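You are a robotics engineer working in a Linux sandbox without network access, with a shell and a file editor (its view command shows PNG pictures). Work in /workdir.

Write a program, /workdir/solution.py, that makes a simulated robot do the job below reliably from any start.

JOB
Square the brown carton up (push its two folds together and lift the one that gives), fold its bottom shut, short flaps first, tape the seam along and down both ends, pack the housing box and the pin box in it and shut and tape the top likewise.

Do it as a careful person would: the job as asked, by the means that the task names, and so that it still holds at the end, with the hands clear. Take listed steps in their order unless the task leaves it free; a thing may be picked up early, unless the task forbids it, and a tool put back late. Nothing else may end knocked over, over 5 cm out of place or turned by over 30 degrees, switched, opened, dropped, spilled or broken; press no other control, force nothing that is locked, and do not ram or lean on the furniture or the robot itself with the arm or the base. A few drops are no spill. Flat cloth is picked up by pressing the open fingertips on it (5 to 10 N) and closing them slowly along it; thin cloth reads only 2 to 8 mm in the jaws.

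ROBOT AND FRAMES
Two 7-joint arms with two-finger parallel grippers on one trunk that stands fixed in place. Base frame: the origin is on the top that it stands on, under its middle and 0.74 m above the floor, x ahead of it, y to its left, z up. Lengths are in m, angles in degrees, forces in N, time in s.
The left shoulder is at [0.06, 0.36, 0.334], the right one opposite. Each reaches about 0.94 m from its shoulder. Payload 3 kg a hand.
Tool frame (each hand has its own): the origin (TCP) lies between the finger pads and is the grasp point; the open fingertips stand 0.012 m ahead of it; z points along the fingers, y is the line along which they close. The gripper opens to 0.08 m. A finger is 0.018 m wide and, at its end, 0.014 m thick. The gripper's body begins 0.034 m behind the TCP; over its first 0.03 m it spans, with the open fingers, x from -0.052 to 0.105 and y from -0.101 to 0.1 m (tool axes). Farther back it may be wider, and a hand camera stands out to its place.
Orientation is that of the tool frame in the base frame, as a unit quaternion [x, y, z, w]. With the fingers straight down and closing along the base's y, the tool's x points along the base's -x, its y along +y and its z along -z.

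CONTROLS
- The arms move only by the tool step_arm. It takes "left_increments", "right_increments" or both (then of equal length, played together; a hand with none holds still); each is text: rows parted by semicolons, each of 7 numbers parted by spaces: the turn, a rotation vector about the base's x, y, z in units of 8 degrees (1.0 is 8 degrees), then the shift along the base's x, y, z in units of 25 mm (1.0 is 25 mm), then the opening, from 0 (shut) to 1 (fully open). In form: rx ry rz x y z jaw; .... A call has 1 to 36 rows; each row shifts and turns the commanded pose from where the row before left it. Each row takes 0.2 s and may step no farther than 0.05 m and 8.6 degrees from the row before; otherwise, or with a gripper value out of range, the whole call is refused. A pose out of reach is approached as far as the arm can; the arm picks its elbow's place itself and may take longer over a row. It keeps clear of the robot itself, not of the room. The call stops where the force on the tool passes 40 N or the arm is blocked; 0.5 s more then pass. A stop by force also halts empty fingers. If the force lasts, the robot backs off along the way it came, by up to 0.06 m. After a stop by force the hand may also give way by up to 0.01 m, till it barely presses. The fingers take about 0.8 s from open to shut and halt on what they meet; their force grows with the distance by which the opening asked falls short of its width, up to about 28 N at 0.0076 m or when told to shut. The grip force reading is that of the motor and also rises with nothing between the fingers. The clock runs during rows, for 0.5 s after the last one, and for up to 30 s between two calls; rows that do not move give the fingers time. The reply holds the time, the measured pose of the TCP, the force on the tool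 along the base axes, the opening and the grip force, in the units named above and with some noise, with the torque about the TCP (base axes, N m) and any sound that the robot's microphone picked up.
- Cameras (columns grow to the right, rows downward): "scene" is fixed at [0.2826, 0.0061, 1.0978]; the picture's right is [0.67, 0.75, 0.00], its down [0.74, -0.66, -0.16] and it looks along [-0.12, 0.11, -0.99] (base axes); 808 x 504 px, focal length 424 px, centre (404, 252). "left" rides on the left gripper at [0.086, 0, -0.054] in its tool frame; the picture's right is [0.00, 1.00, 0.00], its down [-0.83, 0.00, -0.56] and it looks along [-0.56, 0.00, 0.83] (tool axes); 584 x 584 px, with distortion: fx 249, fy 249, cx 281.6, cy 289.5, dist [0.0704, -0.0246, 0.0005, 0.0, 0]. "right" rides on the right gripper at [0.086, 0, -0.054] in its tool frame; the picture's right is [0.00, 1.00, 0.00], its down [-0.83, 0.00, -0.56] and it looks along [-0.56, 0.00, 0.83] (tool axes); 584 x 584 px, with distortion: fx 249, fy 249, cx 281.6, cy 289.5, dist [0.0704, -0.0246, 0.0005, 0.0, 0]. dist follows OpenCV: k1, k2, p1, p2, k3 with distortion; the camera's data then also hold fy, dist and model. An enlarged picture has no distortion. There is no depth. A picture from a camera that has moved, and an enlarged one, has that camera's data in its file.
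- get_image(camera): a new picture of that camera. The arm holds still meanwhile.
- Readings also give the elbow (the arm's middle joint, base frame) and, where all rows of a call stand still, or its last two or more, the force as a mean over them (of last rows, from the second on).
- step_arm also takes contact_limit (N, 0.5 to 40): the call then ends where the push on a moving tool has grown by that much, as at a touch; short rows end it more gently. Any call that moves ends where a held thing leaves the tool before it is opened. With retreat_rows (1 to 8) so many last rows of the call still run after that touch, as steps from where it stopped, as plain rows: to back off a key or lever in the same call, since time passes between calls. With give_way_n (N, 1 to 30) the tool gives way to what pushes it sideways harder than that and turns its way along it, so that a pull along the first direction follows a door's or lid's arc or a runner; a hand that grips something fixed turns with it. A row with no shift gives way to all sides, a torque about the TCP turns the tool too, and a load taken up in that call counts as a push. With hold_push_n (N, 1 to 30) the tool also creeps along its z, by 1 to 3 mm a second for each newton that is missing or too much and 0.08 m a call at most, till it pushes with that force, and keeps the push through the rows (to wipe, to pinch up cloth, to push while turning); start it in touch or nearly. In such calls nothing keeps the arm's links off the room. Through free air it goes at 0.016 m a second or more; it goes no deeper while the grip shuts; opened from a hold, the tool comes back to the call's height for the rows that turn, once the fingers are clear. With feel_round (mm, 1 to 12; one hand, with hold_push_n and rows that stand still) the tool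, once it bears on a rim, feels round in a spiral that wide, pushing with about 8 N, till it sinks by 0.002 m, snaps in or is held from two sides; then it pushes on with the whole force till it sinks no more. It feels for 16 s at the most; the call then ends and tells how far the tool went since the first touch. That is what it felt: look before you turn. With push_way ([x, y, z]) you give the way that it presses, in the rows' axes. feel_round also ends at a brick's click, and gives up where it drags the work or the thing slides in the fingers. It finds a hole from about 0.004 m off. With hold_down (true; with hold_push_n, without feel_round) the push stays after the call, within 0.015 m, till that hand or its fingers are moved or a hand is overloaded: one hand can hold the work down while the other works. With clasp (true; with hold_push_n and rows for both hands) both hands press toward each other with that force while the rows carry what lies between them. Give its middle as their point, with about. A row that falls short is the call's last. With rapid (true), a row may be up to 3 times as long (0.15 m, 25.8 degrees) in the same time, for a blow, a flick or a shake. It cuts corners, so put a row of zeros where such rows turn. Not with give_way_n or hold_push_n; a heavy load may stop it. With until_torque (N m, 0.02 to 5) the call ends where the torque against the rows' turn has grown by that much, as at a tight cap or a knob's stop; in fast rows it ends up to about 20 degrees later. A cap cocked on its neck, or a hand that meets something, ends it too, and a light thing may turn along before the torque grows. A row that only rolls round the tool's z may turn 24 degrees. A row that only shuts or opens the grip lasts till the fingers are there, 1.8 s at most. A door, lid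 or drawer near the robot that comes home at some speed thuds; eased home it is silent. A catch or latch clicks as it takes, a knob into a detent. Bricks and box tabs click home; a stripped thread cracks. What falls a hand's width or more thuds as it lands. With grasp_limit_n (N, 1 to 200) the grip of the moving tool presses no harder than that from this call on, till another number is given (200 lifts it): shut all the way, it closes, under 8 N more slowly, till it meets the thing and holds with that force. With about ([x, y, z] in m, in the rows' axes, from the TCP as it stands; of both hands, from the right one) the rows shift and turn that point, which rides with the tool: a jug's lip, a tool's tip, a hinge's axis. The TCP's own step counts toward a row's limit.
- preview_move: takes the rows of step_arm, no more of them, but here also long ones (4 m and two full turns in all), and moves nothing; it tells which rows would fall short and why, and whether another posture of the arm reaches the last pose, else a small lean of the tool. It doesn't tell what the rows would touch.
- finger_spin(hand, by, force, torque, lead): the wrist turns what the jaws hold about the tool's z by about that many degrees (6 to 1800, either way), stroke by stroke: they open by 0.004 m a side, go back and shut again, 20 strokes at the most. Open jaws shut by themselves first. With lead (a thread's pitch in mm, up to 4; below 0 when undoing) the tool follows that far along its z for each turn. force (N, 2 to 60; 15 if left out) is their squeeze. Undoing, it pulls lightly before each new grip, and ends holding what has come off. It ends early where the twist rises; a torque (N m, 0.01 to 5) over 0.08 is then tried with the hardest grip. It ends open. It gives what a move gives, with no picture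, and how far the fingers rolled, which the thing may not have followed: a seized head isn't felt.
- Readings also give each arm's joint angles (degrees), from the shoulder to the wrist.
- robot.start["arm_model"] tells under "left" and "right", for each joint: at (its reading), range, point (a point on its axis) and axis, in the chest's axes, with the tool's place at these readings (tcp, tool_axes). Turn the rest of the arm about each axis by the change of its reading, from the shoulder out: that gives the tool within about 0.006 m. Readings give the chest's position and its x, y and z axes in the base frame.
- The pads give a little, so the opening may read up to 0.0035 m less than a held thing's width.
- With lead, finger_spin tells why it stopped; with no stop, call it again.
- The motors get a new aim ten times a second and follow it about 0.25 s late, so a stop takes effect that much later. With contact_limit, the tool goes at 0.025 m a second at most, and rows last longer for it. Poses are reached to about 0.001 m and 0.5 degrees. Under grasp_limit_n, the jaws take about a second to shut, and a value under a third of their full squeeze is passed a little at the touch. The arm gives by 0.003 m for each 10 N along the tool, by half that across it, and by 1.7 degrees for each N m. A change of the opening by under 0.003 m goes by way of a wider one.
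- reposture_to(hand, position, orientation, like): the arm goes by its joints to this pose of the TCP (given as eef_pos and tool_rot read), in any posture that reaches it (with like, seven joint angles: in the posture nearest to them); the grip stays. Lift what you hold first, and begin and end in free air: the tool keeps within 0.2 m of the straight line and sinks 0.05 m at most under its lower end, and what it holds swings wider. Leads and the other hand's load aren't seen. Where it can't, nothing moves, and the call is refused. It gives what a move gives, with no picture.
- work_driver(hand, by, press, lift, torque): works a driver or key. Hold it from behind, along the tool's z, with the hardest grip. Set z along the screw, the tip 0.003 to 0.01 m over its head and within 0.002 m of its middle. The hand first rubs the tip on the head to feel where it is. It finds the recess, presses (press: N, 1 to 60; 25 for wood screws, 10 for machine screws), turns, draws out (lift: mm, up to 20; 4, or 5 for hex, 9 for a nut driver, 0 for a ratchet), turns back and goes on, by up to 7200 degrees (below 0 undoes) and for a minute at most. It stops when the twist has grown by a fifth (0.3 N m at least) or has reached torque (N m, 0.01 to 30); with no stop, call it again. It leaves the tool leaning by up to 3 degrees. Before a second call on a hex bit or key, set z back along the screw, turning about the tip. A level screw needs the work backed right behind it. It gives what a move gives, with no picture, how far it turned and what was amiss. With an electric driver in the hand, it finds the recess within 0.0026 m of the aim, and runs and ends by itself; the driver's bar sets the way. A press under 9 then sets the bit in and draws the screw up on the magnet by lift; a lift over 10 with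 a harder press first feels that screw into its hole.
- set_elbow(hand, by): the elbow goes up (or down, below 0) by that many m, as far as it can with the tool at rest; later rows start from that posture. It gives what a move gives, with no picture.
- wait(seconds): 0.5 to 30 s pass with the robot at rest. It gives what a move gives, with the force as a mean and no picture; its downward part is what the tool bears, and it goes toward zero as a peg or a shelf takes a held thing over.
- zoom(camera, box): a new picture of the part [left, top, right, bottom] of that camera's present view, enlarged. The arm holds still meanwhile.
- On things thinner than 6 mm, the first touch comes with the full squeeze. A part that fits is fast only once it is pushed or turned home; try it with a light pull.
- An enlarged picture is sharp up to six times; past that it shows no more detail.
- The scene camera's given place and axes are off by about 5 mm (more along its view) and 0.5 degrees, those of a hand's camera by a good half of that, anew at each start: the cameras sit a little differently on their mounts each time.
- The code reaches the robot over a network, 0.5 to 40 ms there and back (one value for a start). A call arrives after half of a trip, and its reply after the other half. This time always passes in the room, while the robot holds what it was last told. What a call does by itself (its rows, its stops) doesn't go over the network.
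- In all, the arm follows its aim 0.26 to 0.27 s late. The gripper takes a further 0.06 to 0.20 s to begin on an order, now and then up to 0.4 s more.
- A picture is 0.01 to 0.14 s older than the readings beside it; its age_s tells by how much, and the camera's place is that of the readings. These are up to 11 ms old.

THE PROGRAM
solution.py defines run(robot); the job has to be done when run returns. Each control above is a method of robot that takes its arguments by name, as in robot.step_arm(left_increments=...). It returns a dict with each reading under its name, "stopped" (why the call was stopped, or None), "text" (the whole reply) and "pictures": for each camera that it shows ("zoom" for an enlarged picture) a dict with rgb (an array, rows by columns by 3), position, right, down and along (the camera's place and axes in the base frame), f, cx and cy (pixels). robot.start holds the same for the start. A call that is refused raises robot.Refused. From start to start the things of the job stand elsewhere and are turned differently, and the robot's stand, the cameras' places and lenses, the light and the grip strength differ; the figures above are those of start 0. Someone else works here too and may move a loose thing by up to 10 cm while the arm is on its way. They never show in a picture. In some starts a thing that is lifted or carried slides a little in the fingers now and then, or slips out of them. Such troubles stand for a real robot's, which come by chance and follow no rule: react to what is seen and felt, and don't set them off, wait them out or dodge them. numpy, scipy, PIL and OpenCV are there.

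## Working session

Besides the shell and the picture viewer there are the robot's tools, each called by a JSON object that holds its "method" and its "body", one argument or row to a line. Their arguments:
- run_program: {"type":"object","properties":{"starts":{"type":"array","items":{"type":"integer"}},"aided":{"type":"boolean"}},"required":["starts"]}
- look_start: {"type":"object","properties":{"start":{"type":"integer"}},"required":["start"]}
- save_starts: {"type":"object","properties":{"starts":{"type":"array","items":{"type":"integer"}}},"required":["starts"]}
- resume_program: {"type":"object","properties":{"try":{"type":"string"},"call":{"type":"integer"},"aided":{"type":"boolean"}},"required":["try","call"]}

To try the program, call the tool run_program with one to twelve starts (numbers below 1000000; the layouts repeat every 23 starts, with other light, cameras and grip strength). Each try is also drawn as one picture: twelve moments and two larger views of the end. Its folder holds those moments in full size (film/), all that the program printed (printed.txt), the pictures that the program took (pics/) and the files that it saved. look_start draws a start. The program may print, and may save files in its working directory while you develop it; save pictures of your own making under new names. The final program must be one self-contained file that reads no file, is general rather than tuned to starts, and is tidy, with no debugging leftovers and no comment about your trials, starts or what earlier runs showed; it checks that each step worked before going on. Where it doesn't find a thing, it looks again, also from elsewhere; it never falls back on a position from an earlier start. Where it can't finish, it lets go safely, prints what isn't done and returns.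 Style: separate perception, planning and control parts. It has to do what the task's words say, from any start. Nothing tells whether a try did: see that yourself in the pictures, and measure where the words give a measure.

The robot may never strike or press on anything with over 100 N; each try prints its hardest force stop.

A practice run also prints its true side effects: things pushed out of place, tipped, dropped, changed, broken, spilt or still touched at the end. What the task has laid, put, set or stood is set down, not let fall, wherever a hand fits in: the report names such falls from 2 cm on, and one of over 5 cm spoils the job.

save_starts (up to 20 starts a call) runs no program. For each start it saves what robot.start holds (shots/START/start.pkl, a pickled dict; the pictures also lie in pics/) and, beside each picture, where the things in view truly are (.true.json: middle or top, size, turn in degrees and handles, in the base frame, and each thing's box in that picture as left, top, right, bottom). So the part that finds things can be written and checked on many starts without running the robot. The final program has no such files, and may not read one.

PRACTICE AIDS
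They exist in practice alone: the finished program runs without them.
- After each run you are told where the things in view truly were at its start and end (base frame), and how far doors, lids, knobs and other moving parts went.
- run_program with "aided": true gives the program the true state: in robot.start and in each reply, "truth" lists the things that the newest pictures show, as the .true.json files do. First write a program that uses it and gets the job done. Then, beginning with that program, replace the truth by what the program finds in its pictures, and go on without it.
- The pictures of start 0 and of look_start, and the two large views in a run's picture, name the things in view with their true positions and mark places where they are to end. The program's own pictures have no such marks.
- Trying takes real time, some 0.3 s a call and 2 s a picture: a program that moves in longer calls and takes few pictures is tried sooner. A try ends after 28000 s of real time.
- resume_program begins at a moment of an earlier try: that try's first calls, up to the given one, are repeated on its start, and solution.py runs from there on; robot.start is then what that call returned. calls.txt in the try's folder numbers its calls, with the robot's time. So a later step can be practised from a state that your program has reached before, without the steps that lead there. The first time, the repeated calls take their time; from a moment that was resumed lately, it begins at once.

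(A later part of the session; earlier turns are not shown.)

```bash
cd /workdir; cat src/a_base.py src/b_shapes.py
```

```text
"""Square up a flat carton, tape its bottom, pack two boxes into it and tape its top.

Parts, in this order: geometry, the robot's body, the things' shapes, perception,
planning, control, and the job itself. Lengths are in m, angles in degrees, and
poses are 4 x 4 matrices in the base frame.
"""
import itertools
from dataclasses import dataclass, field, replace

import cv2
import numpy as np
from scipy.ndimage import map_coordinates
from scipy.spatial.transform import Rotation


class Trouble(Exception):
    """A step has not worked."""


class Dropped(Trouble):
    """A held thing has left the fingers."""


# ======================================================================================
# Geometry
# ======================================================================================

X, Y, Z = np.eye(3)
MIRROR = np.diag([1.0, -1.0, 1.0, 1.0])


def vec(*values):
    return np.array(values, float)


def cos(angle):
    return np.cos(np.radians(angle))


def sin(angle):
    return np.sin(np.radians(angle))


def wrap(angle, period=360):
    return (angle + period / 2) % period - period / 2


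def turn(axis, angle):
    return Rotation.from_rotvec(np.asarray(axis) * np.radians(angle)).as_matrix()


def axes(z, x):
    """The orientation whose z points along z and whose x is nearest to x."""
    z = z / np.linalg.norm(z)
    x = x - z * (x @ z)
    x = x / np.linalg.norm(x)
    return np.column_stack([x, np.cross(z, x), z])


def pose(place=(0, 0, 0), rotation=np.eye(3)):
    result = np.eye(4)
    result[:3, :3], result[:3, 3] = rotation, place
    return result


def flat_pose(x, y, yaw):
    return pose((x, y, 0), turn(Z, yaw))


def yaw_of(frame):
    return np.degrees(np.arctan2(frame[1, 0], frame[0, 0]))


def moved(frame, shift):
    return pose(shift) @ frame


def carry_points(frame, points):
    return np.asarray(points) @ frame[:3, :3].T + frame[:3, 3]


def mirrored(frame, side):
    """The frame itself for the left side (+1), its mirror image for the right (-1)."""
    return frame if side > 0 else MIRROR @ frame @ MIRROR


def difference(start, end):
    """Shift and rotation vector (degrees) that lead from one pose to another."""
    spin = Rotation.from_matrix(end[:3, :3] @ start[:3, :3].T).as_rotvec(degrees=True)
    return end[:3, 3] - start[:3, 3], spin


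def steps_between(start, end, stride, swing):
    shift, spin = difference(start, end)
    return max(1, int(np.ceil(max(np.linalg.norm(shift) / stride, np.linalg.norm(spin) / swing) - 1e-6)))


def subdivide(way, stride, swing):
    poses = [way[0]]
    for start, end in zip(way, way[1:]):
        shift, spin = difference(start, end)
        count = steps_between(start, end, stride, swing)
        for part in np.arange(1, count + 1) / count:
            poses.append(pose(start[:3, 3] + shift * part, turn(spin, part) @ start[:3, :3]))
    return poses


def cuboid(low, high):
    return np.array(list(itertools.product(*zip(low, high))), float)


# ======================================================================================
# The robot's body
# ======================================================================================

LEFT, RIGHT = 1, -1                      # an arm is named by its side; -arm is the other one
ARM_NAME = {LEFT: "left", RIGHT: "right"}
SHOULDER = vec(0.06, -0.36, 0.334)       # of the right arm; the left one is its mirror image
JOINT_LOW = vec(-164, -99, -164, 6, -164, -33, -209)
JOINT_HIGH = vec(164, 99, 164, 174, 164, 179, 119)
UPPER_ARM, ELBOW_STEP, FOREARM, WRIST_STEP, TOOL_LENGTH = 0.316, 0.0825, 0.384, 0.088, 0.207
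REST = vec(0, -40, 0, 100, 0, 80, -20)   # high above the table, out of the other arm's way
JAW_SPAN, FINGER_TIP, FINGER_THICKNESS, FINGER_HALF_WIDTH = 0.08, 0.012, 0.014, 0.009

# Spheres (x, y, z, radius) that cover the hand (tool frame) and the fixed parts (base frame).
HAND_SPHERES = np.array([[0, y, -0.066, 0.034] for y in (-0.068, -0.034, 0, 0.034, 0.068)]
                        + [[0.088, 0, -0.058, 0.02], [0.055, 0, -0.07, 0.014], [-0.04, 0, -0.064, 0.02]]
                        + [[0, y, -0.012, 0.014] for y in (-0.045, 0, 0.045)])
BASE_SPHERES = np.array([[x, y, z, r] for y in (-0.36, 0.36) for x, z, r in (
    (0.06, 0.05, 0.075), (0.06, 0.12, 0.065), (0.06, 0.19, 0.06), (0.06, 0.26, 0.06), (-0.02, 0.06, 0.075))])
POST_SPHERES = np.array([[0, 0, 0.03, 0.055], [0, 0, 0.08, 0.055], [0.03, 0, 0.14, 0.035],
                         [-0.03, 0, 0.14, 0.04], [-0.09, 0, 0.14, 0.04], [-0.15, 0, 0.95, 0.1]]
                        + [[0.018 - 0.24 * z, 0, z, 0.03] for z in np.arange(0.18, 0.9, 0.04)])
FORE, WRIST, HAND = 7, 12, 18            # where these parts begin in an arm's list of spheres
NO_LOAD = np.zeros((0, 4))


def _about(axis, radians):
    i, j = (axis + 1) % 3, (axis + 2) % 3
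    result = np.zeros(np.shape(radians) + (3, 3))
    result[..., axis, axis] = 1
    result[..., i, i] = result[..., j, j] = np.cos(radians)
    result[..., j, i] = np.sin(radians)
    result[..., i, j] = -result[..., j, i]
    return result


class Chain:
    """The right arm's links for one posture or for an array of postures."""

    def __init__(self, joints):
        angles = np.radians(np.asarray(joints, float))
        self.turns = [_about(2, angles[..., 0])]
        for i in range(1, 7):
            self.turns.append(self.turns[-1] @ _about(1 if i % 2 else 2, angles[..., i]))
        upper, fore, wrist = self.turns[2], self.turns[3], self.turns[5]
        self.elbow = SHOULDER + upper[..., 2] * UPPER_ARM + upper[..., 0] * ELBOW_STEP
        self.wrist = self.elbow - fore[..., 0] * ELBOW_STEP + fore[..., 2] * FOREARM
        self.flange = self.wrist - wrist[..., 0] * WRIST_STEP
        self.tcp = self.flange + wrist[..., 2] * TOOL_LENGTH
        self.axes = np.stack([r[..., 1 if i % 2 else 2] for i, r in enumerate(self.turns)], -2)

    def jacobian(self):
        shoulder = np.broadcast_to(SHOULDER, self.tcp.shape)
        pivots = np.stack([shoulder] * 3 + [self.elbow, self.wrist, self.wrist, self.flange], -2)
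        shifts = np.cross(self.axes, self.tcp[..., None, :] - pivots)
        return np.concatenate([shifts, 0.3 * self.axes], -1).swapaxes(-1, -2)


def tool_pose(arm, joints):
    chain = Chain(joints)
    return mirrored(pose(chain.tcp, chain.turns[6]), -arm)


def arm_spheres(arm, joints, load=NO_LOAD):
    """Centres and radii of the spheres that cover an arm, its hand and what the hand holds."""
    chain = Chain(joints)
    _, lift, upper, bend, fore, side, roll = np.moveaxis(chain.axes, -2, 0)
    links = ([(SHOULDER + lift * d, 0.065) for d in (0.06, -0.06)]
             + [(SHOULDER + upper * d, 0.06) for d in (0.1, 0.17, 0.24)]
             + [(chain.elbow + bend * d, 0.062) for d in (0.05, -0.05)]
             + [(chain.wrist - fore * d + side * s, r) for d, s, r in (
                 (0.31, 0, 0.06), (0.23, 0, 0.06), (0.17, 0.05, 0.045), (0.12, 0.08, 0.035),
                 (0.06, 0.08, 0.04), (0, 0.075, 0.052), (0, 0, 0.055))]
             + [(chain.flange + roll * d, 0.047) for d in (-0.04, 0.01, 0.06, 0.09)])
    flip = vec(1, -arm, 1)
    held = np.vstack([HAND_SPHERES, load])
    on_tool = chain.tcp[..., None, :] + (held[:, :3] * flip) @ chain.turns[6].swapaxes(-1, -2)
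    centres = np.concatenate([np.stack([c for c, _ in links], -2), on_tool], -2)
    return centres * flip, np.r_[[r for _, r in links], held[:, 3]]


def joint_margin(joints):
    return np.minimum(joints - JOINT_LOW, JOINT_HIGH - joints).min(-1)


def postures(arm, tool, spacing=10):
    """Postures that reach a pose, about `spacing` degrees apart (closed form over the last joint)."""
    tool = mirrored(tool, -arm)
    q7 = np.radians(np.arange(JOINT_LOW[6], JOINT_HIGH[6], 0.5))
    r6 = tool[:3, :3] @ _about(2, -q7)
    wrist = tool[:3, 3] - tool[:3, 2] * TOOL_LENGTH + r6[..., 0] * WRIST_STEP - SHOULDER
    upper, fore = np.hypot(UPPER_ARM, ELBOW_STEP), np.hypot(FOREARM, ELBOW_STEP)
    found = []
    with np.errstate(invalid="ignore", divide="ignore"):
        q4 = (np.arccos(((wrist ** 2).sum(1) - upper ** 2 - fore ** 2) / (2 * upper * fore))
              + np.arctan2(ELBOW_STEP, UPPER_ARM) + np.arctan2(ELBOW_STEP, FOREARM))
        across = ELBOW_STEP * (np.cos(q4) - 1) - UPPER_ARM * np.sin(q4)
        along = ELBOW_STEP * np.sin(q4) + UPPER_ARM * np.cos(q4) + FOREARM
        w6 = np.einsum("nji,nj->ni", r6, wrist)
        for bend, lean in itertools.product((1, -1), repeat=2):
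            q6 = np.arctan2(-w6[:, 0], w6[:, 2]) + bend * np.arccos(along / np.hypot(w6[:, 0], w6[:, 2]))
            r5 = r6 @ _about(1, -q6)
            w5 = np.einsum("nji,nj->ni", r5, wrist)
            q5 = np.arctan2(-w5[:, 1] / across, w5[:, 0] / across)
            r3 = r5 @ _about(2, -q5) @ _about(1, -q4)
            q1 = np.arctan2(lean * r3[:, 1, 2], lean * r3[:, 0, 2])
            q2 = lean * np.arccos(np.clip(r3[:, 2, 2], -1, 1))
            q3 = np.arctan2(lean * r3[:, 2, 1], -lean * r3[:, 2, 0])
            q6 = (q6 + np.pi / 2) % (2 * np.pi) - np.pi / 2
            last = None
            joints = np.degrees(np.c_[q1, q2, q3, q4, q5, q6, q7])
            for candidate in joints[joint_margin(joints) > 3]:
                if last is None or np.abs(candidate - last).max() > spacing:
                    found.append(candidate)
                    last = candidate
    return np.reshape(found, (-1, 7))


def follow(arm, starts, poses):
    """How the arm tracks poses from each start posture: joint paths and the worst pose errors."""
    joints, path, worst = np.array(starts, float), [], 0
    for target in poses:
        target = mirrored(target, -arm)
        for _ in range(2):
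            chain = Chain(joints)
            jacobian, off = chain.jacobian(), target[:3, :3] @ chain.turns[6].swapaxes(-1, -2)
            twist = (off - off.swapaxes(-1, -2))[:, [2, 0, 1], [1, 2, 0]]
            error = np.c_[target[:3, 3] - chain.tcp, 0.15 * twist]
            gram = jacobian @ jacobian.swapaxes(-1, -2) + 2e-5 * np.eye(6)
            step = np.degrees(jacobian.swapaxes(-1, -2) @ np.linalg.solve(gram, error[..., None]))[..., 0]
            joints = joints + step / np.maximum(1, np.abs(step).max(1, keepdims=True) / 8)
        path.append(joints)
        worst = np.maximum(worst, np.linalg.norm(error, axis=1))
    return np.stack(path, 1), worst
# ======================================================================================
# The things' shapes: each is a list of convex solids, given by their corners
# ======================================================================================

LENGTH, WIDTH, BOARD, FLAP = 0.24, 0.172, 0.004, 0.086      # the carton, between its hinges
SHORT_HINGE, LONG_HINGE = 0.047, 0.0505                     # from the walls' middle
OPEN_END, SHUT_END = LONG_HINGE + FLAP, LONG_HINGE + BOARD
SHORT_FLAPS, LONG_FLAPS = ("+y", "-y"), ("+x", "-x")

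BOX_SIZE = {"housing box": vec(0.125, 0.054, 0.03), "pin box": vec(0.085, 0.056, 0.04)}

# The gun's frame: x toward its nose, z up as it lies, the origin at half its thickness.
GUN_HALF_THICKNESS = 0.029
ROLLER, ROLLER_RADIUS = vec(0.1415, -0.049, 0), 0.012
ROLL, ROLL_RADIUS = vec(0.0375, 0.011, 0), 0.0535
HANDLE = cuboid((-0.152, -0.026, -0.015), (-0.018, -0.004, 0.015))
GUN_SPHERES = np.array([[x, -0.015, 0, 0.02] for x in (-0.135, -0.1, -0.07)]
                       + [[*ROLL, 0.058], [0.1, -0.03, 0, 0.03], [*ROLLER, 0.025]])


def tube_section(opening):
    """Hinges (y, z) of the carton on its long wall: near fold, foot, far fold, shoulder."""
    rise = WIDTH * vec(cos(opening), sin(opening))
    near, foot = vec(-LENGTH / 2, BOARD), vec(LENGTH / 2, BOARD)
    return np.array([near, foot, foot + rise, near + rise])


def tube_shape(opening, side):
    """The carton on its long wall, with the fold that gives on the given side."""
    grown = tube_section(opening) + BOARD * np.array([[-1, -1], [1, -1], [1, 1], [-1, 1]])
    return [np.array([[x, side * y, z] for x in (-OPEN_END, OPEN_END) for y, z in grown])]


@dataclass
class Carton:
    """The carton on end. Its seam runs along its y, and `bends` are those of the upper flaps."""
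    x: float
    y: float
    yaw: float
    middle: float                        # height of the walls' middle
    shear: float = 0.0
    bends: dict = field(default_factory=lambda: dict.fromkeys(SHORT_FLAPS + LONG_FLAPS, 0.0))

    @property
    def frame(self):
        return flat_pose(self.x, self.y, self.yaw)

    @property
    def top(self):
        return self.middle + SHUT_END

    def hinge(self, flap):
        """A flap's hinge in the carton's frame: x runs along it, y points into the carton."""
        sign, across = (1 if flap[0] == "+" else -1), turn(Z, self.shear) @ X
        if flap in SHORT_FLAPS:
            return pose(sign * Y * LENGTH / 2 + Z * (self.middle + SHORT_HINGE), axes(Z, -sign * across))
        return pose(sign * across * WIDTH / 2 + Z * (self.middle + LONG_HINGE), axes(Z, sign * Y))

    def shape(self):
        walls, flaps = [], []
        for flap, bend in self.bends.items():
            hinge = self.hinge(flap)
            half = (WIDTH if flap in SHORT_FLAPS else LENGTH) / 2
            walls.append(carry_points(hinge, cuboid((-half, -BOARD, -hinge[2, 3]), (half, 0, 0))))
            board = cuboid((0.002 - half, -BOARD, 0), (half - 0.002, 0, FLAP))
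            flaps.append(carry_points(hinge @ pose(rotation=turn(X, -bend)), board))
        return [np.vstack(walls)] + flaps


def box_shape(size):
    return [cuboid(size * (-0.5, -0.5, 0), size * (0.5, 0.5, 1))]


def gun_shape():
    rim = [ROLL + ROLL_RADIUS * vec(cos(a), sin(a), 0) + Z * z for a in range(0, 360, 15) for z in (-0.024, 0.024)]
    return [HANDLE, np.array(rim)]
```

```bash
cd /workdir; cat src/c_see.py
```

```text
# ======================================================================================
# Perception
# ======================================================================================

# Colour: hue range (degrees, in the plane of log red/green and log blue/green), least tint,
# and whether its patches are convex.
COLOURS = {"brown": (-72, -35, 0.26, False), "red": (-25, 15, 0.33, False), "gun": (-68, 15, 0.3, False),
           "green": (175, 220, 0.33, True), "blue": (95, 130, 0.36, True)}


def tint_of(rgb):
    """Each pixel's colour as a complex number, with the picture's grey at zero."""
    light = np.log(cv2.GaussianBlur(rgb.astype(np.float32), (0, 0), 0.8) + 6)
    tint = light[..., 0] - light[..., 1] + 1j * (light[..., 2] - light[..., 1])
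    pale = tint[(rgb[..., 1] > 50) & (rgb.max(-1) < 245) & (np.abs(tint + 0.07j) < 0.22)]
    if len(pale) < 500:
        return tint
    grey = np.median(pale.real) + 1j * np.percentile(pale.imag, 75)
    return tint - pale[np.argsort(np.abs(pale - grey))[:len(pale) // 3]].mean()


class View:
    """A picture, its camera, and the spheres of the robot that may hide things in it."""

    def __init__(self, picture, blockers, mount=np.eye(4)):
        self.rgb = np.asarray(picture["rgb"])
        self.tint = tint_of(self.rgb)
        self.frame = pose(picture["position"], np.column_stack([picture[k] for k in ("right", "down", "along")])) @ mount
        self.focal = vec(picture["f"], picture.get("fy", picture["f"]))
        self.centre = vec(picture["cx"], picture["cy"])
        self.lens = picture.get("dist", (0, 0, 0, 0, 0))
        self.blockers = blockers
        self._masks, self._distances = {}, {}

    def _plane(self, points):
        local = (points - self.frame[:3, 3]) @ self.frame[:3, :3]
        return local[..., :2] / np.maximum(local[..., 2:], 1e-3)

    def pixels(self, points):
        plane = self._plane(points)
        r2 = np.minimum((plane ** 2).sum(-1, keepdims=True), 3.0)
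        k1, k2, p1, p2, k3 = self.lens
        skew = vec(p2, p1)
        plane = plane * (1 + r2 * (k1 + r2 * (k2 + r2 * k3)) + 2 * (plane @ skew)[..., None]) + r2 * skew
        return self.centre + self.focal * plane

    def read(self, image, points):
        """An image's values where the points appear."""
        columns, rows = np.moveaxis(self.pixels(points), -1, 0)
        return map_coordinates(image, [rows, columns], order=1, mode="nearest")

    def framed(self, points):
        pixels = self.pixels(points)
        return np.all((pixels > 4) & (pixels < vec(*self.rgb.shape[1::-1]) - 5), -1)

    def shows(self, points):
        """Which of the points lie in the picture with no part of the robot before them."""
        rays, centres = points - self.frame[:3, 3], self.blockers[:, :3] - self.frame[:3, 3]
        nearest = np.clip(rays @ centres.T / (rays ** 2).sum(1)[:, None], 0, 1)
        misses = np.linalg.norm(rays[:, None] * nearest[..., None] - centres, axis=-1) > self.blockers[:, 3]
        return self.framed(points) & misses.all(1)

    def mask(self, colour):
        if colour not in self._masks:
            low, high, least, convex = COLOURS[colour]
            hue = (np.degrees(np.angle(self.tint)) - low) % 360
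            raw = ((hue < high - low) & (np.abs(self.tint) > least)).astype(np.uint8)
            raw = cv2.morphologyEx(raw, cv2.MORPH_CLOSE, np.ones((5, 5), np.uint8))
            filled = np.zeros_like(raw)
            for contour in cv2.findContours(raw, cv2.RETR_EXTERNAL, cv2.CHAIN_APPROX_SIMPLE)[0]:
                if cv2.contourArea(contour) > 20:
                    cv2.fillPoly(filled, [cv2.convexHull(contour) if convex else contour], 1)
            self._masks[colour] = filled
        return self._masks[colour]

    def edge_distance(self, colour, points):
        """How many pixels the points lie outside the colour's patches (negative inside)."""
        if colour not in self._distances:
            mask = self.mask(colour)
            inside, outside = (cv2.distanceTransform(m, cv2.DIST_L2, cv2.DIST_MASK_PRECISE) for m in (mask, 1 - mask))
            signed = np.clip(np.where(mask > 0, 0.5 - inside, outside - 0.5), -500, 500)
            self._distances[colour] = cv2.GaussianBlur(signed, (0, 0), 1.0)
        return self.read(self._distances[colour], points)

    def outline(self, solids):
        """Points on the solids' common outline, as weights of their corners."""
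        flat = [(self._plane(solid) * self.focal).astype(np.float32) for solid in solids]
        rings = [cv2.convexHull(points, returnPoints=False)[:, 0] for points in flat]
        firsts = np.cumsum([0] + [len(solid) for solid in solids])
        weights = []
        for solid, points, ring, first in zip(solids, flat, rings, firsts):
            others = [p[r] for p, r in zip(flat, rings) if p is not points]
            for a, b in zip(ring, np.roll(ring, -1)):
                edge = points[b] - points[a]
                outward = vec(edge[1], -edge[0]) / (np.linalg.norm(edge) + 1e-9)
                count = int(min(np.linalg.norm(edge) / 5, 50) + 0.5)
                for part in (np.arange(count) + 0.5) / max(count, 1):
                    probe = self._plane(solid[a] * (1 - part) + solid[b] * part) * self.focal + 2.5 * outward
                    if all(cv2.pointPolygonTest(other, tuple(probe), False) < 0 for other in others):
                        weights.append(np.zeros(firsts[-1]))
                        weights[-1][[first + a, first + b]] = 1 - part, part
        return np.reshape(weights, (-1, firsts[-1]))

    def patches(self, colour, height, least_area):
        """The colour's patches, taken to lie at a height: corners (x, y) of each, largest first."""
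        cell = 0.004
        grid = np.stack([*np.mgrid[-0.3:0.8:cell, -0.95:0.95:cell]], -1)
        points = np.dstack([grid, np.full(grid.shape[:2], height)])
        top_view = (self.read(self.mask(colour), points) * self.framed(points)).astype(np.uint8)
        contours = cv2.findContours(top_view, cv2.RETR_EXTERNAL, cv2.CHAIN_APPROX_SIMPLE)[0]
        large = [c for c in contours if cv2.contourArea(c) * cell ** 2 > least_area]
        return [grid[c[:, 0, 1], c[:, 0, 0]].astype(np.float32) for c in sorted(large, key=cv2.contourArea)[::-1]]


@dataclass
class Match:
    values: np.ndarray
    agreement: float                     # share of the visible outline that lies on the colour's edge
    visible: float                       # share of the outline that is in view

    def good(self, agreement=0.7, visible=0.6):
        return self.agreement >= agreement and self.visible >= visible


def fit(views, colour, shape_of, guess, spread, reach=20):
    """Lays a shape's outline on the edge of a colour, by robust Gauss-Newton steps.

    shape_of(values, view) gives the solids, and `spread` tells how far each value may be
    from its guess. Edges farther than about `reach` pixels don't draw the outline.
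    """
    guess, spread = np.array(guess, float), np.array(spread, float)
    values = guess.copy()
    for scale in np.r_[np.geomspace(reach, 1.2, 12), 1.2, 1.2]:
        chosen, total = [], 0
        for view in views:
            solids = shape_of(values, view)
            weights = view.outline(solids)
            chosen.append(weights[view.shows(weights @ np.vstack(solids))])
            total += len(weights)

        def misses(trial):
            return np.concatenate([view.edge_distance(colour, weights @ np.vstack(shape_of(trial, view)))
                                   for view, weights in zip(views, chosen)])

        now = misses(values)
        if len(now) < 12:
            return Match(values, 0.0, 0.0)
        slopes = np.column_stack([(misses(values + 0.01 * step) - now) / 0.01 for step in np.diag(spread)])
        trust = 1 / (scale * 1.5 * (1 + (now / scale / 1.5) ** 2)) ** 2
        values = values - spread * np.linalg.solve(slopes.T @ (slopes * trust[:, None]) + np.eye(len(guess)),
                                                   slopes.T @ (trust * now) + (values - guess) / spread)
    return Match(values, np.mean(np.abs(now) < 2.5), len(now) / total)


def rectangle_of(patch):
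    """Middle (x, y) of a patch and the direction of its long side."""
    (x, y), (a, b), angle = cv2.minAreaRect(patch)
    return vec(x, y, angle if a > b else angle + 90)


def placed(frame, solids):
    return [carry_points(frame, solid) for solid in solids]


def fit_on_table(view, colour, solids, guesses, height=0.0):
    """The best match (x, y, yaw) of a rigid shape, tried from each guess."""
    def shape_of(values, _):
        return placed(moved(flat_pose(*values), Z * height), solids)
    matches = [fit([view], colour, shape_of, guess, (0.04, 0.04, 20)) for guess in guesses]
    return max(matches, key=lambda m: m.agreement * min(m.visible, 0.5), default=Match(np.zeros(3), 0.0, 0.0))


def find_box(view, colour, size):
    patches = view.patches(colour, size[2], 0.3 * size[0] * size[1])[:3]
    return fit_on_table(view, colour, box_shape(size), [rectangle_of(patch) for patch in patches])


def find_gun(view):
    """Takes each red patch for the roll's hub and swings the handle round it."""
    along_handle = np.linspace(HANDLE.mean(0) - X * 0.06, HANDLE.mean(0) + X * 0.06, 12)
    guesses = []
    for patch in view.patches("red", 2 * GUN_HALF_THICKNESS, 0.0015)[:4]:
        hub = rectangle_of(patch)[:2]
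        trials = [vec(*(hub - (turn(Z, yaw) @ ROLL)[:2]), yaw) for yaw in range(0, 360, 4)]
        hits = [view.read(view.mask("red"), carry_points(flat_pose(*t), along_handle) + Z * 0.04).mean() for t in trials]
        if max(hits) > 0.3:
            guesses.append(trials[np.argmax(hits)])
    return fit_on_table(view, "gun", gun_shape(), guesses, GUN_HALF_THICKNESS)


def find_flat_carton(view):
    """The flat carton's middle, and the yaw at which its length runs along y."""
    guesses = []
    for patch in view.patches("brown", 2 * BOARD, 0.04)[:2]:
        x, y, yaw = rectangle_of(patch)
        guesses += [(x, y + shift, wrap(yaw, 90)) for shift in (0, -0.05, 0.05)]
    return fit_on_table(view, "brown", placed(pose(-Y * WIDTH / 2), tube_shape(2, LEFT)), guesses)


def giving_side(view, frame):
    """The side of the fold that gives: the slits in the flat carton's upper layer lie off it."""
    def darkest(side):
        band = np.array([[(x, -side * (LENGTH - WIDTH) / 2 + dy, 3 * BOARD) for dy in np.arange(-0.014, 0.015, 0.001)]
                         for x in np.r_[0.065:0.125:0.01, -0.125:-0.065:0.01]])
        band = carry_points(frame, band)
        shades = view.read(view.rgb[..., 0], band[view.shows(band[:, 14])]).astype(float)
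        return np.median(shades.min(1) / (np.median(shades, 1) + 1)) if len(shades) else 1.0
    return min((LEFT, RIGHT), key=darkest)


def find_leaflet(view):
    """The frame of the foot of a leaflet that stands ahead, told by its brown drawings; or None."""
    drawings = [p for p in view.patches("brown", 0.0, 0.001) if p[:, 0].min() > 0.3 and cv2.contourArea(p) < 0.015
                and abs(p[:, 1].mean()) < 0.55]
    fronts = np.array([p[p[:, 0].argmin()] for p in drawings]).reshape(-1, 2)
    row = fronts[fronts[:, 0] < fronts[:, 0].min(initial=1) + 0.095]
    if len(row) < 3:
        return None
    slope, _ = np.polyfit(row[:, 1], row[:, 0], 1)
    frame = flat_pose(*row.mean(0), -np.degrees(np.arctan(slope)))
    return frame @ pose(-X * 0.04)


def fit_tube(view, frame, side, opening):
    """The carton on its long wall, near a frame: values x, y, yaw and how far it is open."""
    def shape_of(values, _):
        return placed(flat_pose(*values[:3]), tube_shape(values[3], side))
    return fit([view], "brown", shape_of, (*frame[:2, 3], yaw_of(frame), opening), (0.04, 0.04, 15, 10), reach=40)


def fit_carton(view, guess):
    """The standing carton near a guess, and how well it matches."""
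    def carton_of(values):
        return Carton(*values[:3], guess.middle, values[3], dict(zip(guess.bends, values[4:])))
    limp = [1.0 if bend < 10 or bend > 80 else 6.0 for bend in guess.bends.values()]
    stiff = max(guess.bends.values()) > 80
    match = fit([view], "brown", lambda values, _: placed(flat_pose(*values[:3]), carton_of(values).shape()),
                [guess.x, guess.y, guess.yaw, guess.shear, *guess.bends.values()],
                [0.04, 0.04, 15, 3 if stiff else 10, *limp], reach=40)
    return carton_of(match.values), match
```

```bash
cd /workdir; cat src/d_plan.py src/e_ways.py; cat dev/build.py dev/sc.py
```

```text
# ======================================================================================
# Planning: room to move
# ======================================================================================

@dataclass
class Block:
    """A box that the arms keep clear of."""
    frame: np.ndarray
    half: np.ndarray

    @classmethod
    def around(cls, frame, points):
        low, high = np.min(points, 0), np.max(points, 0)
        return cls(frame @ pose((low + high) / 2), (high - low) / 2)

    def gaps(self, centres, radii):
        beyond = np.abs((centres - self.frame[:3, 3]) @ self.frame[:3, :3]) - self.half
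        return np.linalg.norm(np.maximum(beyond, 0), axis=-1) + np.minimum(beyond.max(-1), 0) - radii


def sphere_gap(centres, radii, others, other_radii):
    squares = ((centres ** 2).sum(-1)[..., None] + (others ** 2).sum(-1)[..., None, :]
               - 2 * centres @ others.swapaxes(-1, -2))
    return (np.sqrt(np.maximum(squares, 0)) - radii[:, None] - other_radii).min((-1, -2))


@dataclass
class Room:
    """Where the arms are, what they hold and what stands about."""
    joints: dict
    loads: dict = field(default_factory=lambda: {LEFT: NO_LOAD, RIGHT: NO_LOAD})
    blocks: dict = field(default_factory=dict)

    def with_arm(self, arm, joints):
        """The same room with an arm in another posture, or in several at once."""
        return replace(self, joints={**self.joints, arm: joints})

    def blockers(self, camera):
        """Spheres (x, y, z, radius) of all that may stand in a camera's view."""
        spheres = [BASE_SPHERES, POST_SPHERES[POST_SPHERES[:, 2] < 0.9]]
        for arm, joints in self.joints.items():
            own = np.column_stack(arm_spheres(arm, joints, self.loads[arm]))
            spheres.append(np.delete(own, [HAND + 5, HAND + 6], 0) if camera == arm else own)
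        return np.vstack(spheres) + (0, 0, 0, 0.006)

    def clearance(self, arm, joints, touch=()):
        """The least gap in each posture. The hand and its load may touch what `touch` names."""
        centres, radii = arm_spheres(arm, joints, self.loads[arm])

        def part(first, last=None):
            return centres[..., first:last, :], radii[first:last]

        def limbs(name):
            return part(0, HAND if name in touch else None)

        fixed = np.vstack([BASE_SPHERES, POST_SPHERES])
        low, low_radii = limbs("table")
        other, other_radii = arm_spheres(-arm, np.atleast_2d(self.joints[-arm]), self.loads[-arm])
        gaps = [(low[..., 2] - low_radii).min(-1),
                sphere_gap(*part(2), fixed[len(BASE_SPHERES):, :3], fixed[len(BASE_SPHERES):, 3]),
                sphere_gap(*part(5), fixed[:, :3], fixed[:, 3]),
                sphere_gap(*part(10), *part(0, 5)),
                sphere_gap(*part(HAND), *part(FORE, WRIST)),
                sphere_gap(*part(0), other.reshape(-1, 3), np.tile(other_radii, len(other)))]
        gaps += [block.gaps(*limbs(name)).min(-1) for name, block in self.blocks.items()]
        return np.min(gaps, 0)


@dataclass
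class Option:
    """One way, followed from one posture. A score of 1 is roomy, below 0 it cannot be done."""
    score: float
    way: list
    path: np.ndarray


def options(room, arm, way, touch=(), starts=None, spacing=12):
    """Rates a way for every posture that it can begin in."""
    if starts is None:
        starts = postures(arm, way[0], spacing)
        starts = starts[room.clearance(arm, starts, touch) > -0.005] if len(starts) else starts
    if not len(starts):
        return []
    paths, errors = follow(arm, starts, subdivide(way, 0.008, 2.5))
    samples = paths[:, ::-3]
    dexterity = np.linalg.svd(Chain(samples).jacobian(), compute_uv=False)[..., -1].min(1)
    scores = np.min([joint_margin(paths).min(1) / 16, room.clearance(arm, samples, touch).min(1) / 0.03,
                     (dexterity - 0.005) / 0.025, 1.5 - errors / 0.004], 0)
    return sorted((Option(score, way, path) for score, path in zip(scores, paths)), key=lambda o: -o.score)


def ranked(room, arm, found):
    """Workable options, the roomy ones that begin near the present posture first."""
    def merit(option):
        return min(option.score, 0.9) - 0.0008 * np.abs(option.path[0] - room.joints[arm]).sum()
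    return sorted((option for option in found if option.score > 0), key=merit, reverse=True)


def route(room, arm, goal, seed=0, margin=0.03):
    """Postures that lead to the goal in straight joint moves (two random trees), or None."""
    ends = np.array([room.joints[arm], goal])
    end_gaps = room.clearance(arm, ends) - 0.003
    random = np.random.default_rng(seed)

    def free(a, b):
        line = np.linspace(a, b, int(np.abs(a - b).max() / 2.5) + 2)
        away = np.maximum(np.abs(line[:, None] - ends).max(-1) - 4, 0)
        return np.all(room.clearance(arm, line) >= np.minimum(margin, (end_gaps + 0.0008 * away).min(1)))

    def nearest(tree, joints):
        return tree[np.linalg.norm([branch[-1] - joints for branch in tree], axis=1).argmin()]

    if free(*ends):
        return [goal]
    trees = [[[ends[0]]], [[ends[1]]]]
    for i in range(1500):
        own, other = trees[i % 2], trees[1 - i % 2]
        lure = ends[0] + (ends[1] - ends[0]) * random.uniform() + random.normal(0, random.uniform(15, 60), 7)
        branch = nearest(own, lure)
        step = np.clip(lure, JOINT_LOW + 8, JOINT_HIGH - 8) - branch[-1]
        tip = branch[-1] + step * min(1, random.uniform(10, 50) / np.abs(step).max())
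        if not free(branch[-1], tip):
            continue
        own.append(branch + [tip])
        if free(tip, nearest(other, tip)[-1]):
            path = (own[-1] + nearest(other, tip)[::-1])[::-1 if i % 2 else 1]
            for _ in range(40):
                first, last = np.sort(random.integers(0, len(path), 2))
                if last > first + 1 and free(path[first], path[last]):
                    path = path[:first + 1] + path[last:]
            return path[1:]
    return None
# ======================================================================================
# Planning: the ways of the tool
# ======================================================================================

def hand_down(place, camera_side):
    return pose(place, axes(-Z, camera_side))


def stop_pose(opening, squeeze):
    """The hand that backs the near fold, in the frame of a tube whose far fold is on the left.

    It draws back as the wall beside it rises, till its body bears on that wall.
    """
    height = 0.014 + 0.03 * np.clip((opening - 55) / 30, 0, 1)
    back = FINGER_HALF_WIDTH
    if opening > 30:
        back = max(back, 0.052 + (BOARD - (height + 0.03) * cos(opening)) / sin(opening))
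    return hand_down((0, -LENGTH / 2 - back + squeeze, height), -Y)


def lift_pose(opening, squeeze):
    """The shut hand that lifts the far fold, in the same frame. It swings round as the fold rises."""
    lean, swing = 33, 80 * np.clip((opening - 15) / 65, 0, 1)
    to_wrist = X * cos(swing) - Y * sin(swing)
    rotation = axes(-to_wrist * sin(lean) - Z * cos(lean), -to_wrist)
    y, z = tube_section(opening)[2] + (BOARD * sin(opening) - squeeze - 0.002 * cos(opening), 0.002)
    beside = 0.012 * cos(swing) + FINGER_HALF_WIDTH / cos(lean) * sin(swing)
    return pose(vec(0.01, y + beside, z) - rotation[:, 2] * 0.004, rotation)


def clasp_pose(arm, centre, roll, lean, lean_to=0, gap=0.0):
    """Shut fingertips on an end wall, opposite `centre` (a pose).

    The wrist leans off the wall's normal, forward (`lean_to` 0) or upward (90). At roll 0
    the camera is on top, and a positive roll brings the carton's front end up.
    """
    toward = vec(cos(lean_to), 0, sin(lean_to))
    rotation = turn(np.cross(toward, Y), lean) @ axes(Y, Z) @ turn(Z, -roll)
    normal = rotation[1]
    corner = (FINGER_HALF_WIDTH * abs(normal[0]) + FINGER_THICKNESS * abs(normal[1])) / normal[2]
    place = -Y * (LENGTH / 2 + BOARD + gap) - rotation[:, 2] * (FINGER_TIP + corner)
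    return centre @ mirrored(pose(place, rotation), -arm)


def on_flap(radius, bend):
    """A point of a flap's outer face, in its hinge's frame."""
    return turn(X, -bend) @ vec(0, -BOARD, radius)


def edge_way(hinge, camera_side, offset, last):
    """The fingertips ride on the flap's free edge and lead it round its hinge."""
    return [hinge @ hand_down(on_flap(FLAP, bend) + offset + Z * FINGER_TIP, camera_side)
            for bend in np.arange(0, last + 1, 5)]


def crease_way(hinge, camera_side, jaws):
    """One open finger takes a sprung short flap down inside, while the other passes outside."""
    beside = -0.026 * camera_side + Z * FINGER_TIP
    points = [on_flap(0.062, bend) - Y * (jaws / 2 + FINGER_THICKNESS) for bend in range(40, 91, 10)]
    points += [on_flap(0.048, bend) - Y * jaws / 2 for bend in (102, 114, 126, 138)]
    return [hinge @ hand_down(point + beside, camera_side) for point in points]


def gun_grip(lean=9):
    """The tool in the gun's frame: on the handle next to the roll, leaning toward its butt."""
    return pose((-0.045, -0.015, 0.001), axes(vec(sin(lean), 0, -cos(lean)), -X))


def gun_pose(y, z, slope):
    """The upright gun in the carton's frame: its roller at (y, z), its handle `slope` up from +y."""
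    rotation = axes(X, -Y * cos(slope) - Z * sin(slope))
    return pose(vec(0, y, z) - rotation @ ROLLER, rotation)


def gun_way(carton_frame, grip, stations):
    """Tool poses that lead the roller straight from one station (y, z, slope) to the next."""
    stations, fine = np.array(stations, float), [stations[0]]
    for start, end in zip(stations, stations[1:]):
        fine += list(np.linspace(start, end, int(abs(end[2] - start[2]) / 3) + 2)[1:])
    return [carton_frame @ gun_pose(*station) @ grip for station in fine]


def press_pose(x, y, top, yaw, lean=0, lean_to=Y):
    """Fingertips on the carton's top, the camera `yaw` from +y, the wrist leaning `lean_to`."""
    rotation = turn(np.cross(Z, lean_to), lean) @ turn(Z, yaw) @ axes(-Z, Y)
    return pose(vec(x, y, top + FINGER_HALF_WIDTH * sin(abs(lean))) - rotation[:, 2] * FINGER_TIP, rotation)
import glob,sys
def source(): return '\n\n'.join(open(f).read() for f in sorted(glob.glob('/workdir/src/[a-z]_*.py')))
if __name__=='__main__':
    s=source(); open('/workdir/dev/main.py','w').write(s); compile(s,'main','exec')
    if len(sys.argv)>1: open('/workdir/solution.py','w').write(s)
from main import *
import time,sys
np.set_printoptions(precision=3,suppress=True,linewidth=160)
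LF={2:(0.529,-0.25,-90),3:(0.559,-0.073,-87),4:(0.537,-0.137,-85),5:(0.523,-0.193,-91),10:(0.498,-0.187,-78),11:(0.471,-0.053,-87),12:(0.566,-0.134,-90),13:(0.453,-0.284,-93),15:(0.49,-0.091,-76)}
def leaf(k):
    x,y,yaw=LF[k]; return Block.around(flat_pose(x,y,yaw+90)@pose((-0.0965,0,0),turn(Y,28)),cuboid((0,-0.21,0),(0.03,0.21,0.3)))
def mkroom(side,boxes=True):
    r=Room({1:REST,-1:REST})
    if side<0: r.blocks.update({k:leaf(k) for k in (10,11,13,15)})
    if boxes: r.blocks.update(h=Block.around(flat_pose(0.215,-side*0.295,0),box_shape(BOX_SIZE['housing box'])[0]),p=Block.around(flat_pose(0.215,-side*0.385,0),box_shape(BOX_SIZE['pin box'])[0]))
    return r
def say(o): return 'none' if not o else f"{o[0].score:.2f} n{sum(x.score>0.5 for x in o)} {o[0].path[0].round().astype(int).tolist()}->{o[0].path[-1].round().astype(int).tolist()}"
def parts(room,arm,o,touch=()):
    P=o.path; S=P[::3]; C,r=arm_spheres(arm,S,room.loads[arm]); f=np.vstack([BASE_SPHERES,POST_SPHERES])
    g=lambda a,b:(C[:,a:b],r[a:b])
    d=dict(jm=joint_margin(P).min(),dex=np.linalg.svd(Chain(S).jacobian(),compute_uv=False)[:,-1].min(),base=sphere_gap(*g(5,None),BASE_SPHERES[:,:3],BASE_SPHERES[:,3]).min(),post=sphere_gap(*g(2,None),POST_SPHERES[:,:3],POST_SPHERES[:,3]).min(),self=sphere_gap(*g(10,None),*g(0,5)).min(),fold=sphere_gap(*g(18,None),*g(7,12)).min(),tab=(C[:,:18,2]-r[:18]).min(),htab=(C[:,18:26,2]-r[18:26]).min())
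    for k,b in room.blocks.items(): d[k]=b.gaps(*g(0,18 if k in touch else None)).min()
    return ' '.join(f'{k}:{v:.3f}' for k,v in d.items() if k in('jm','dex') or v<0.035)
def best(room,arm,way,touch=(),**kw):
    o=options(room,arm,way,touch,**kw); return say(o)+(' '+parts(room,arm,o[0],touch) if o else '')
```

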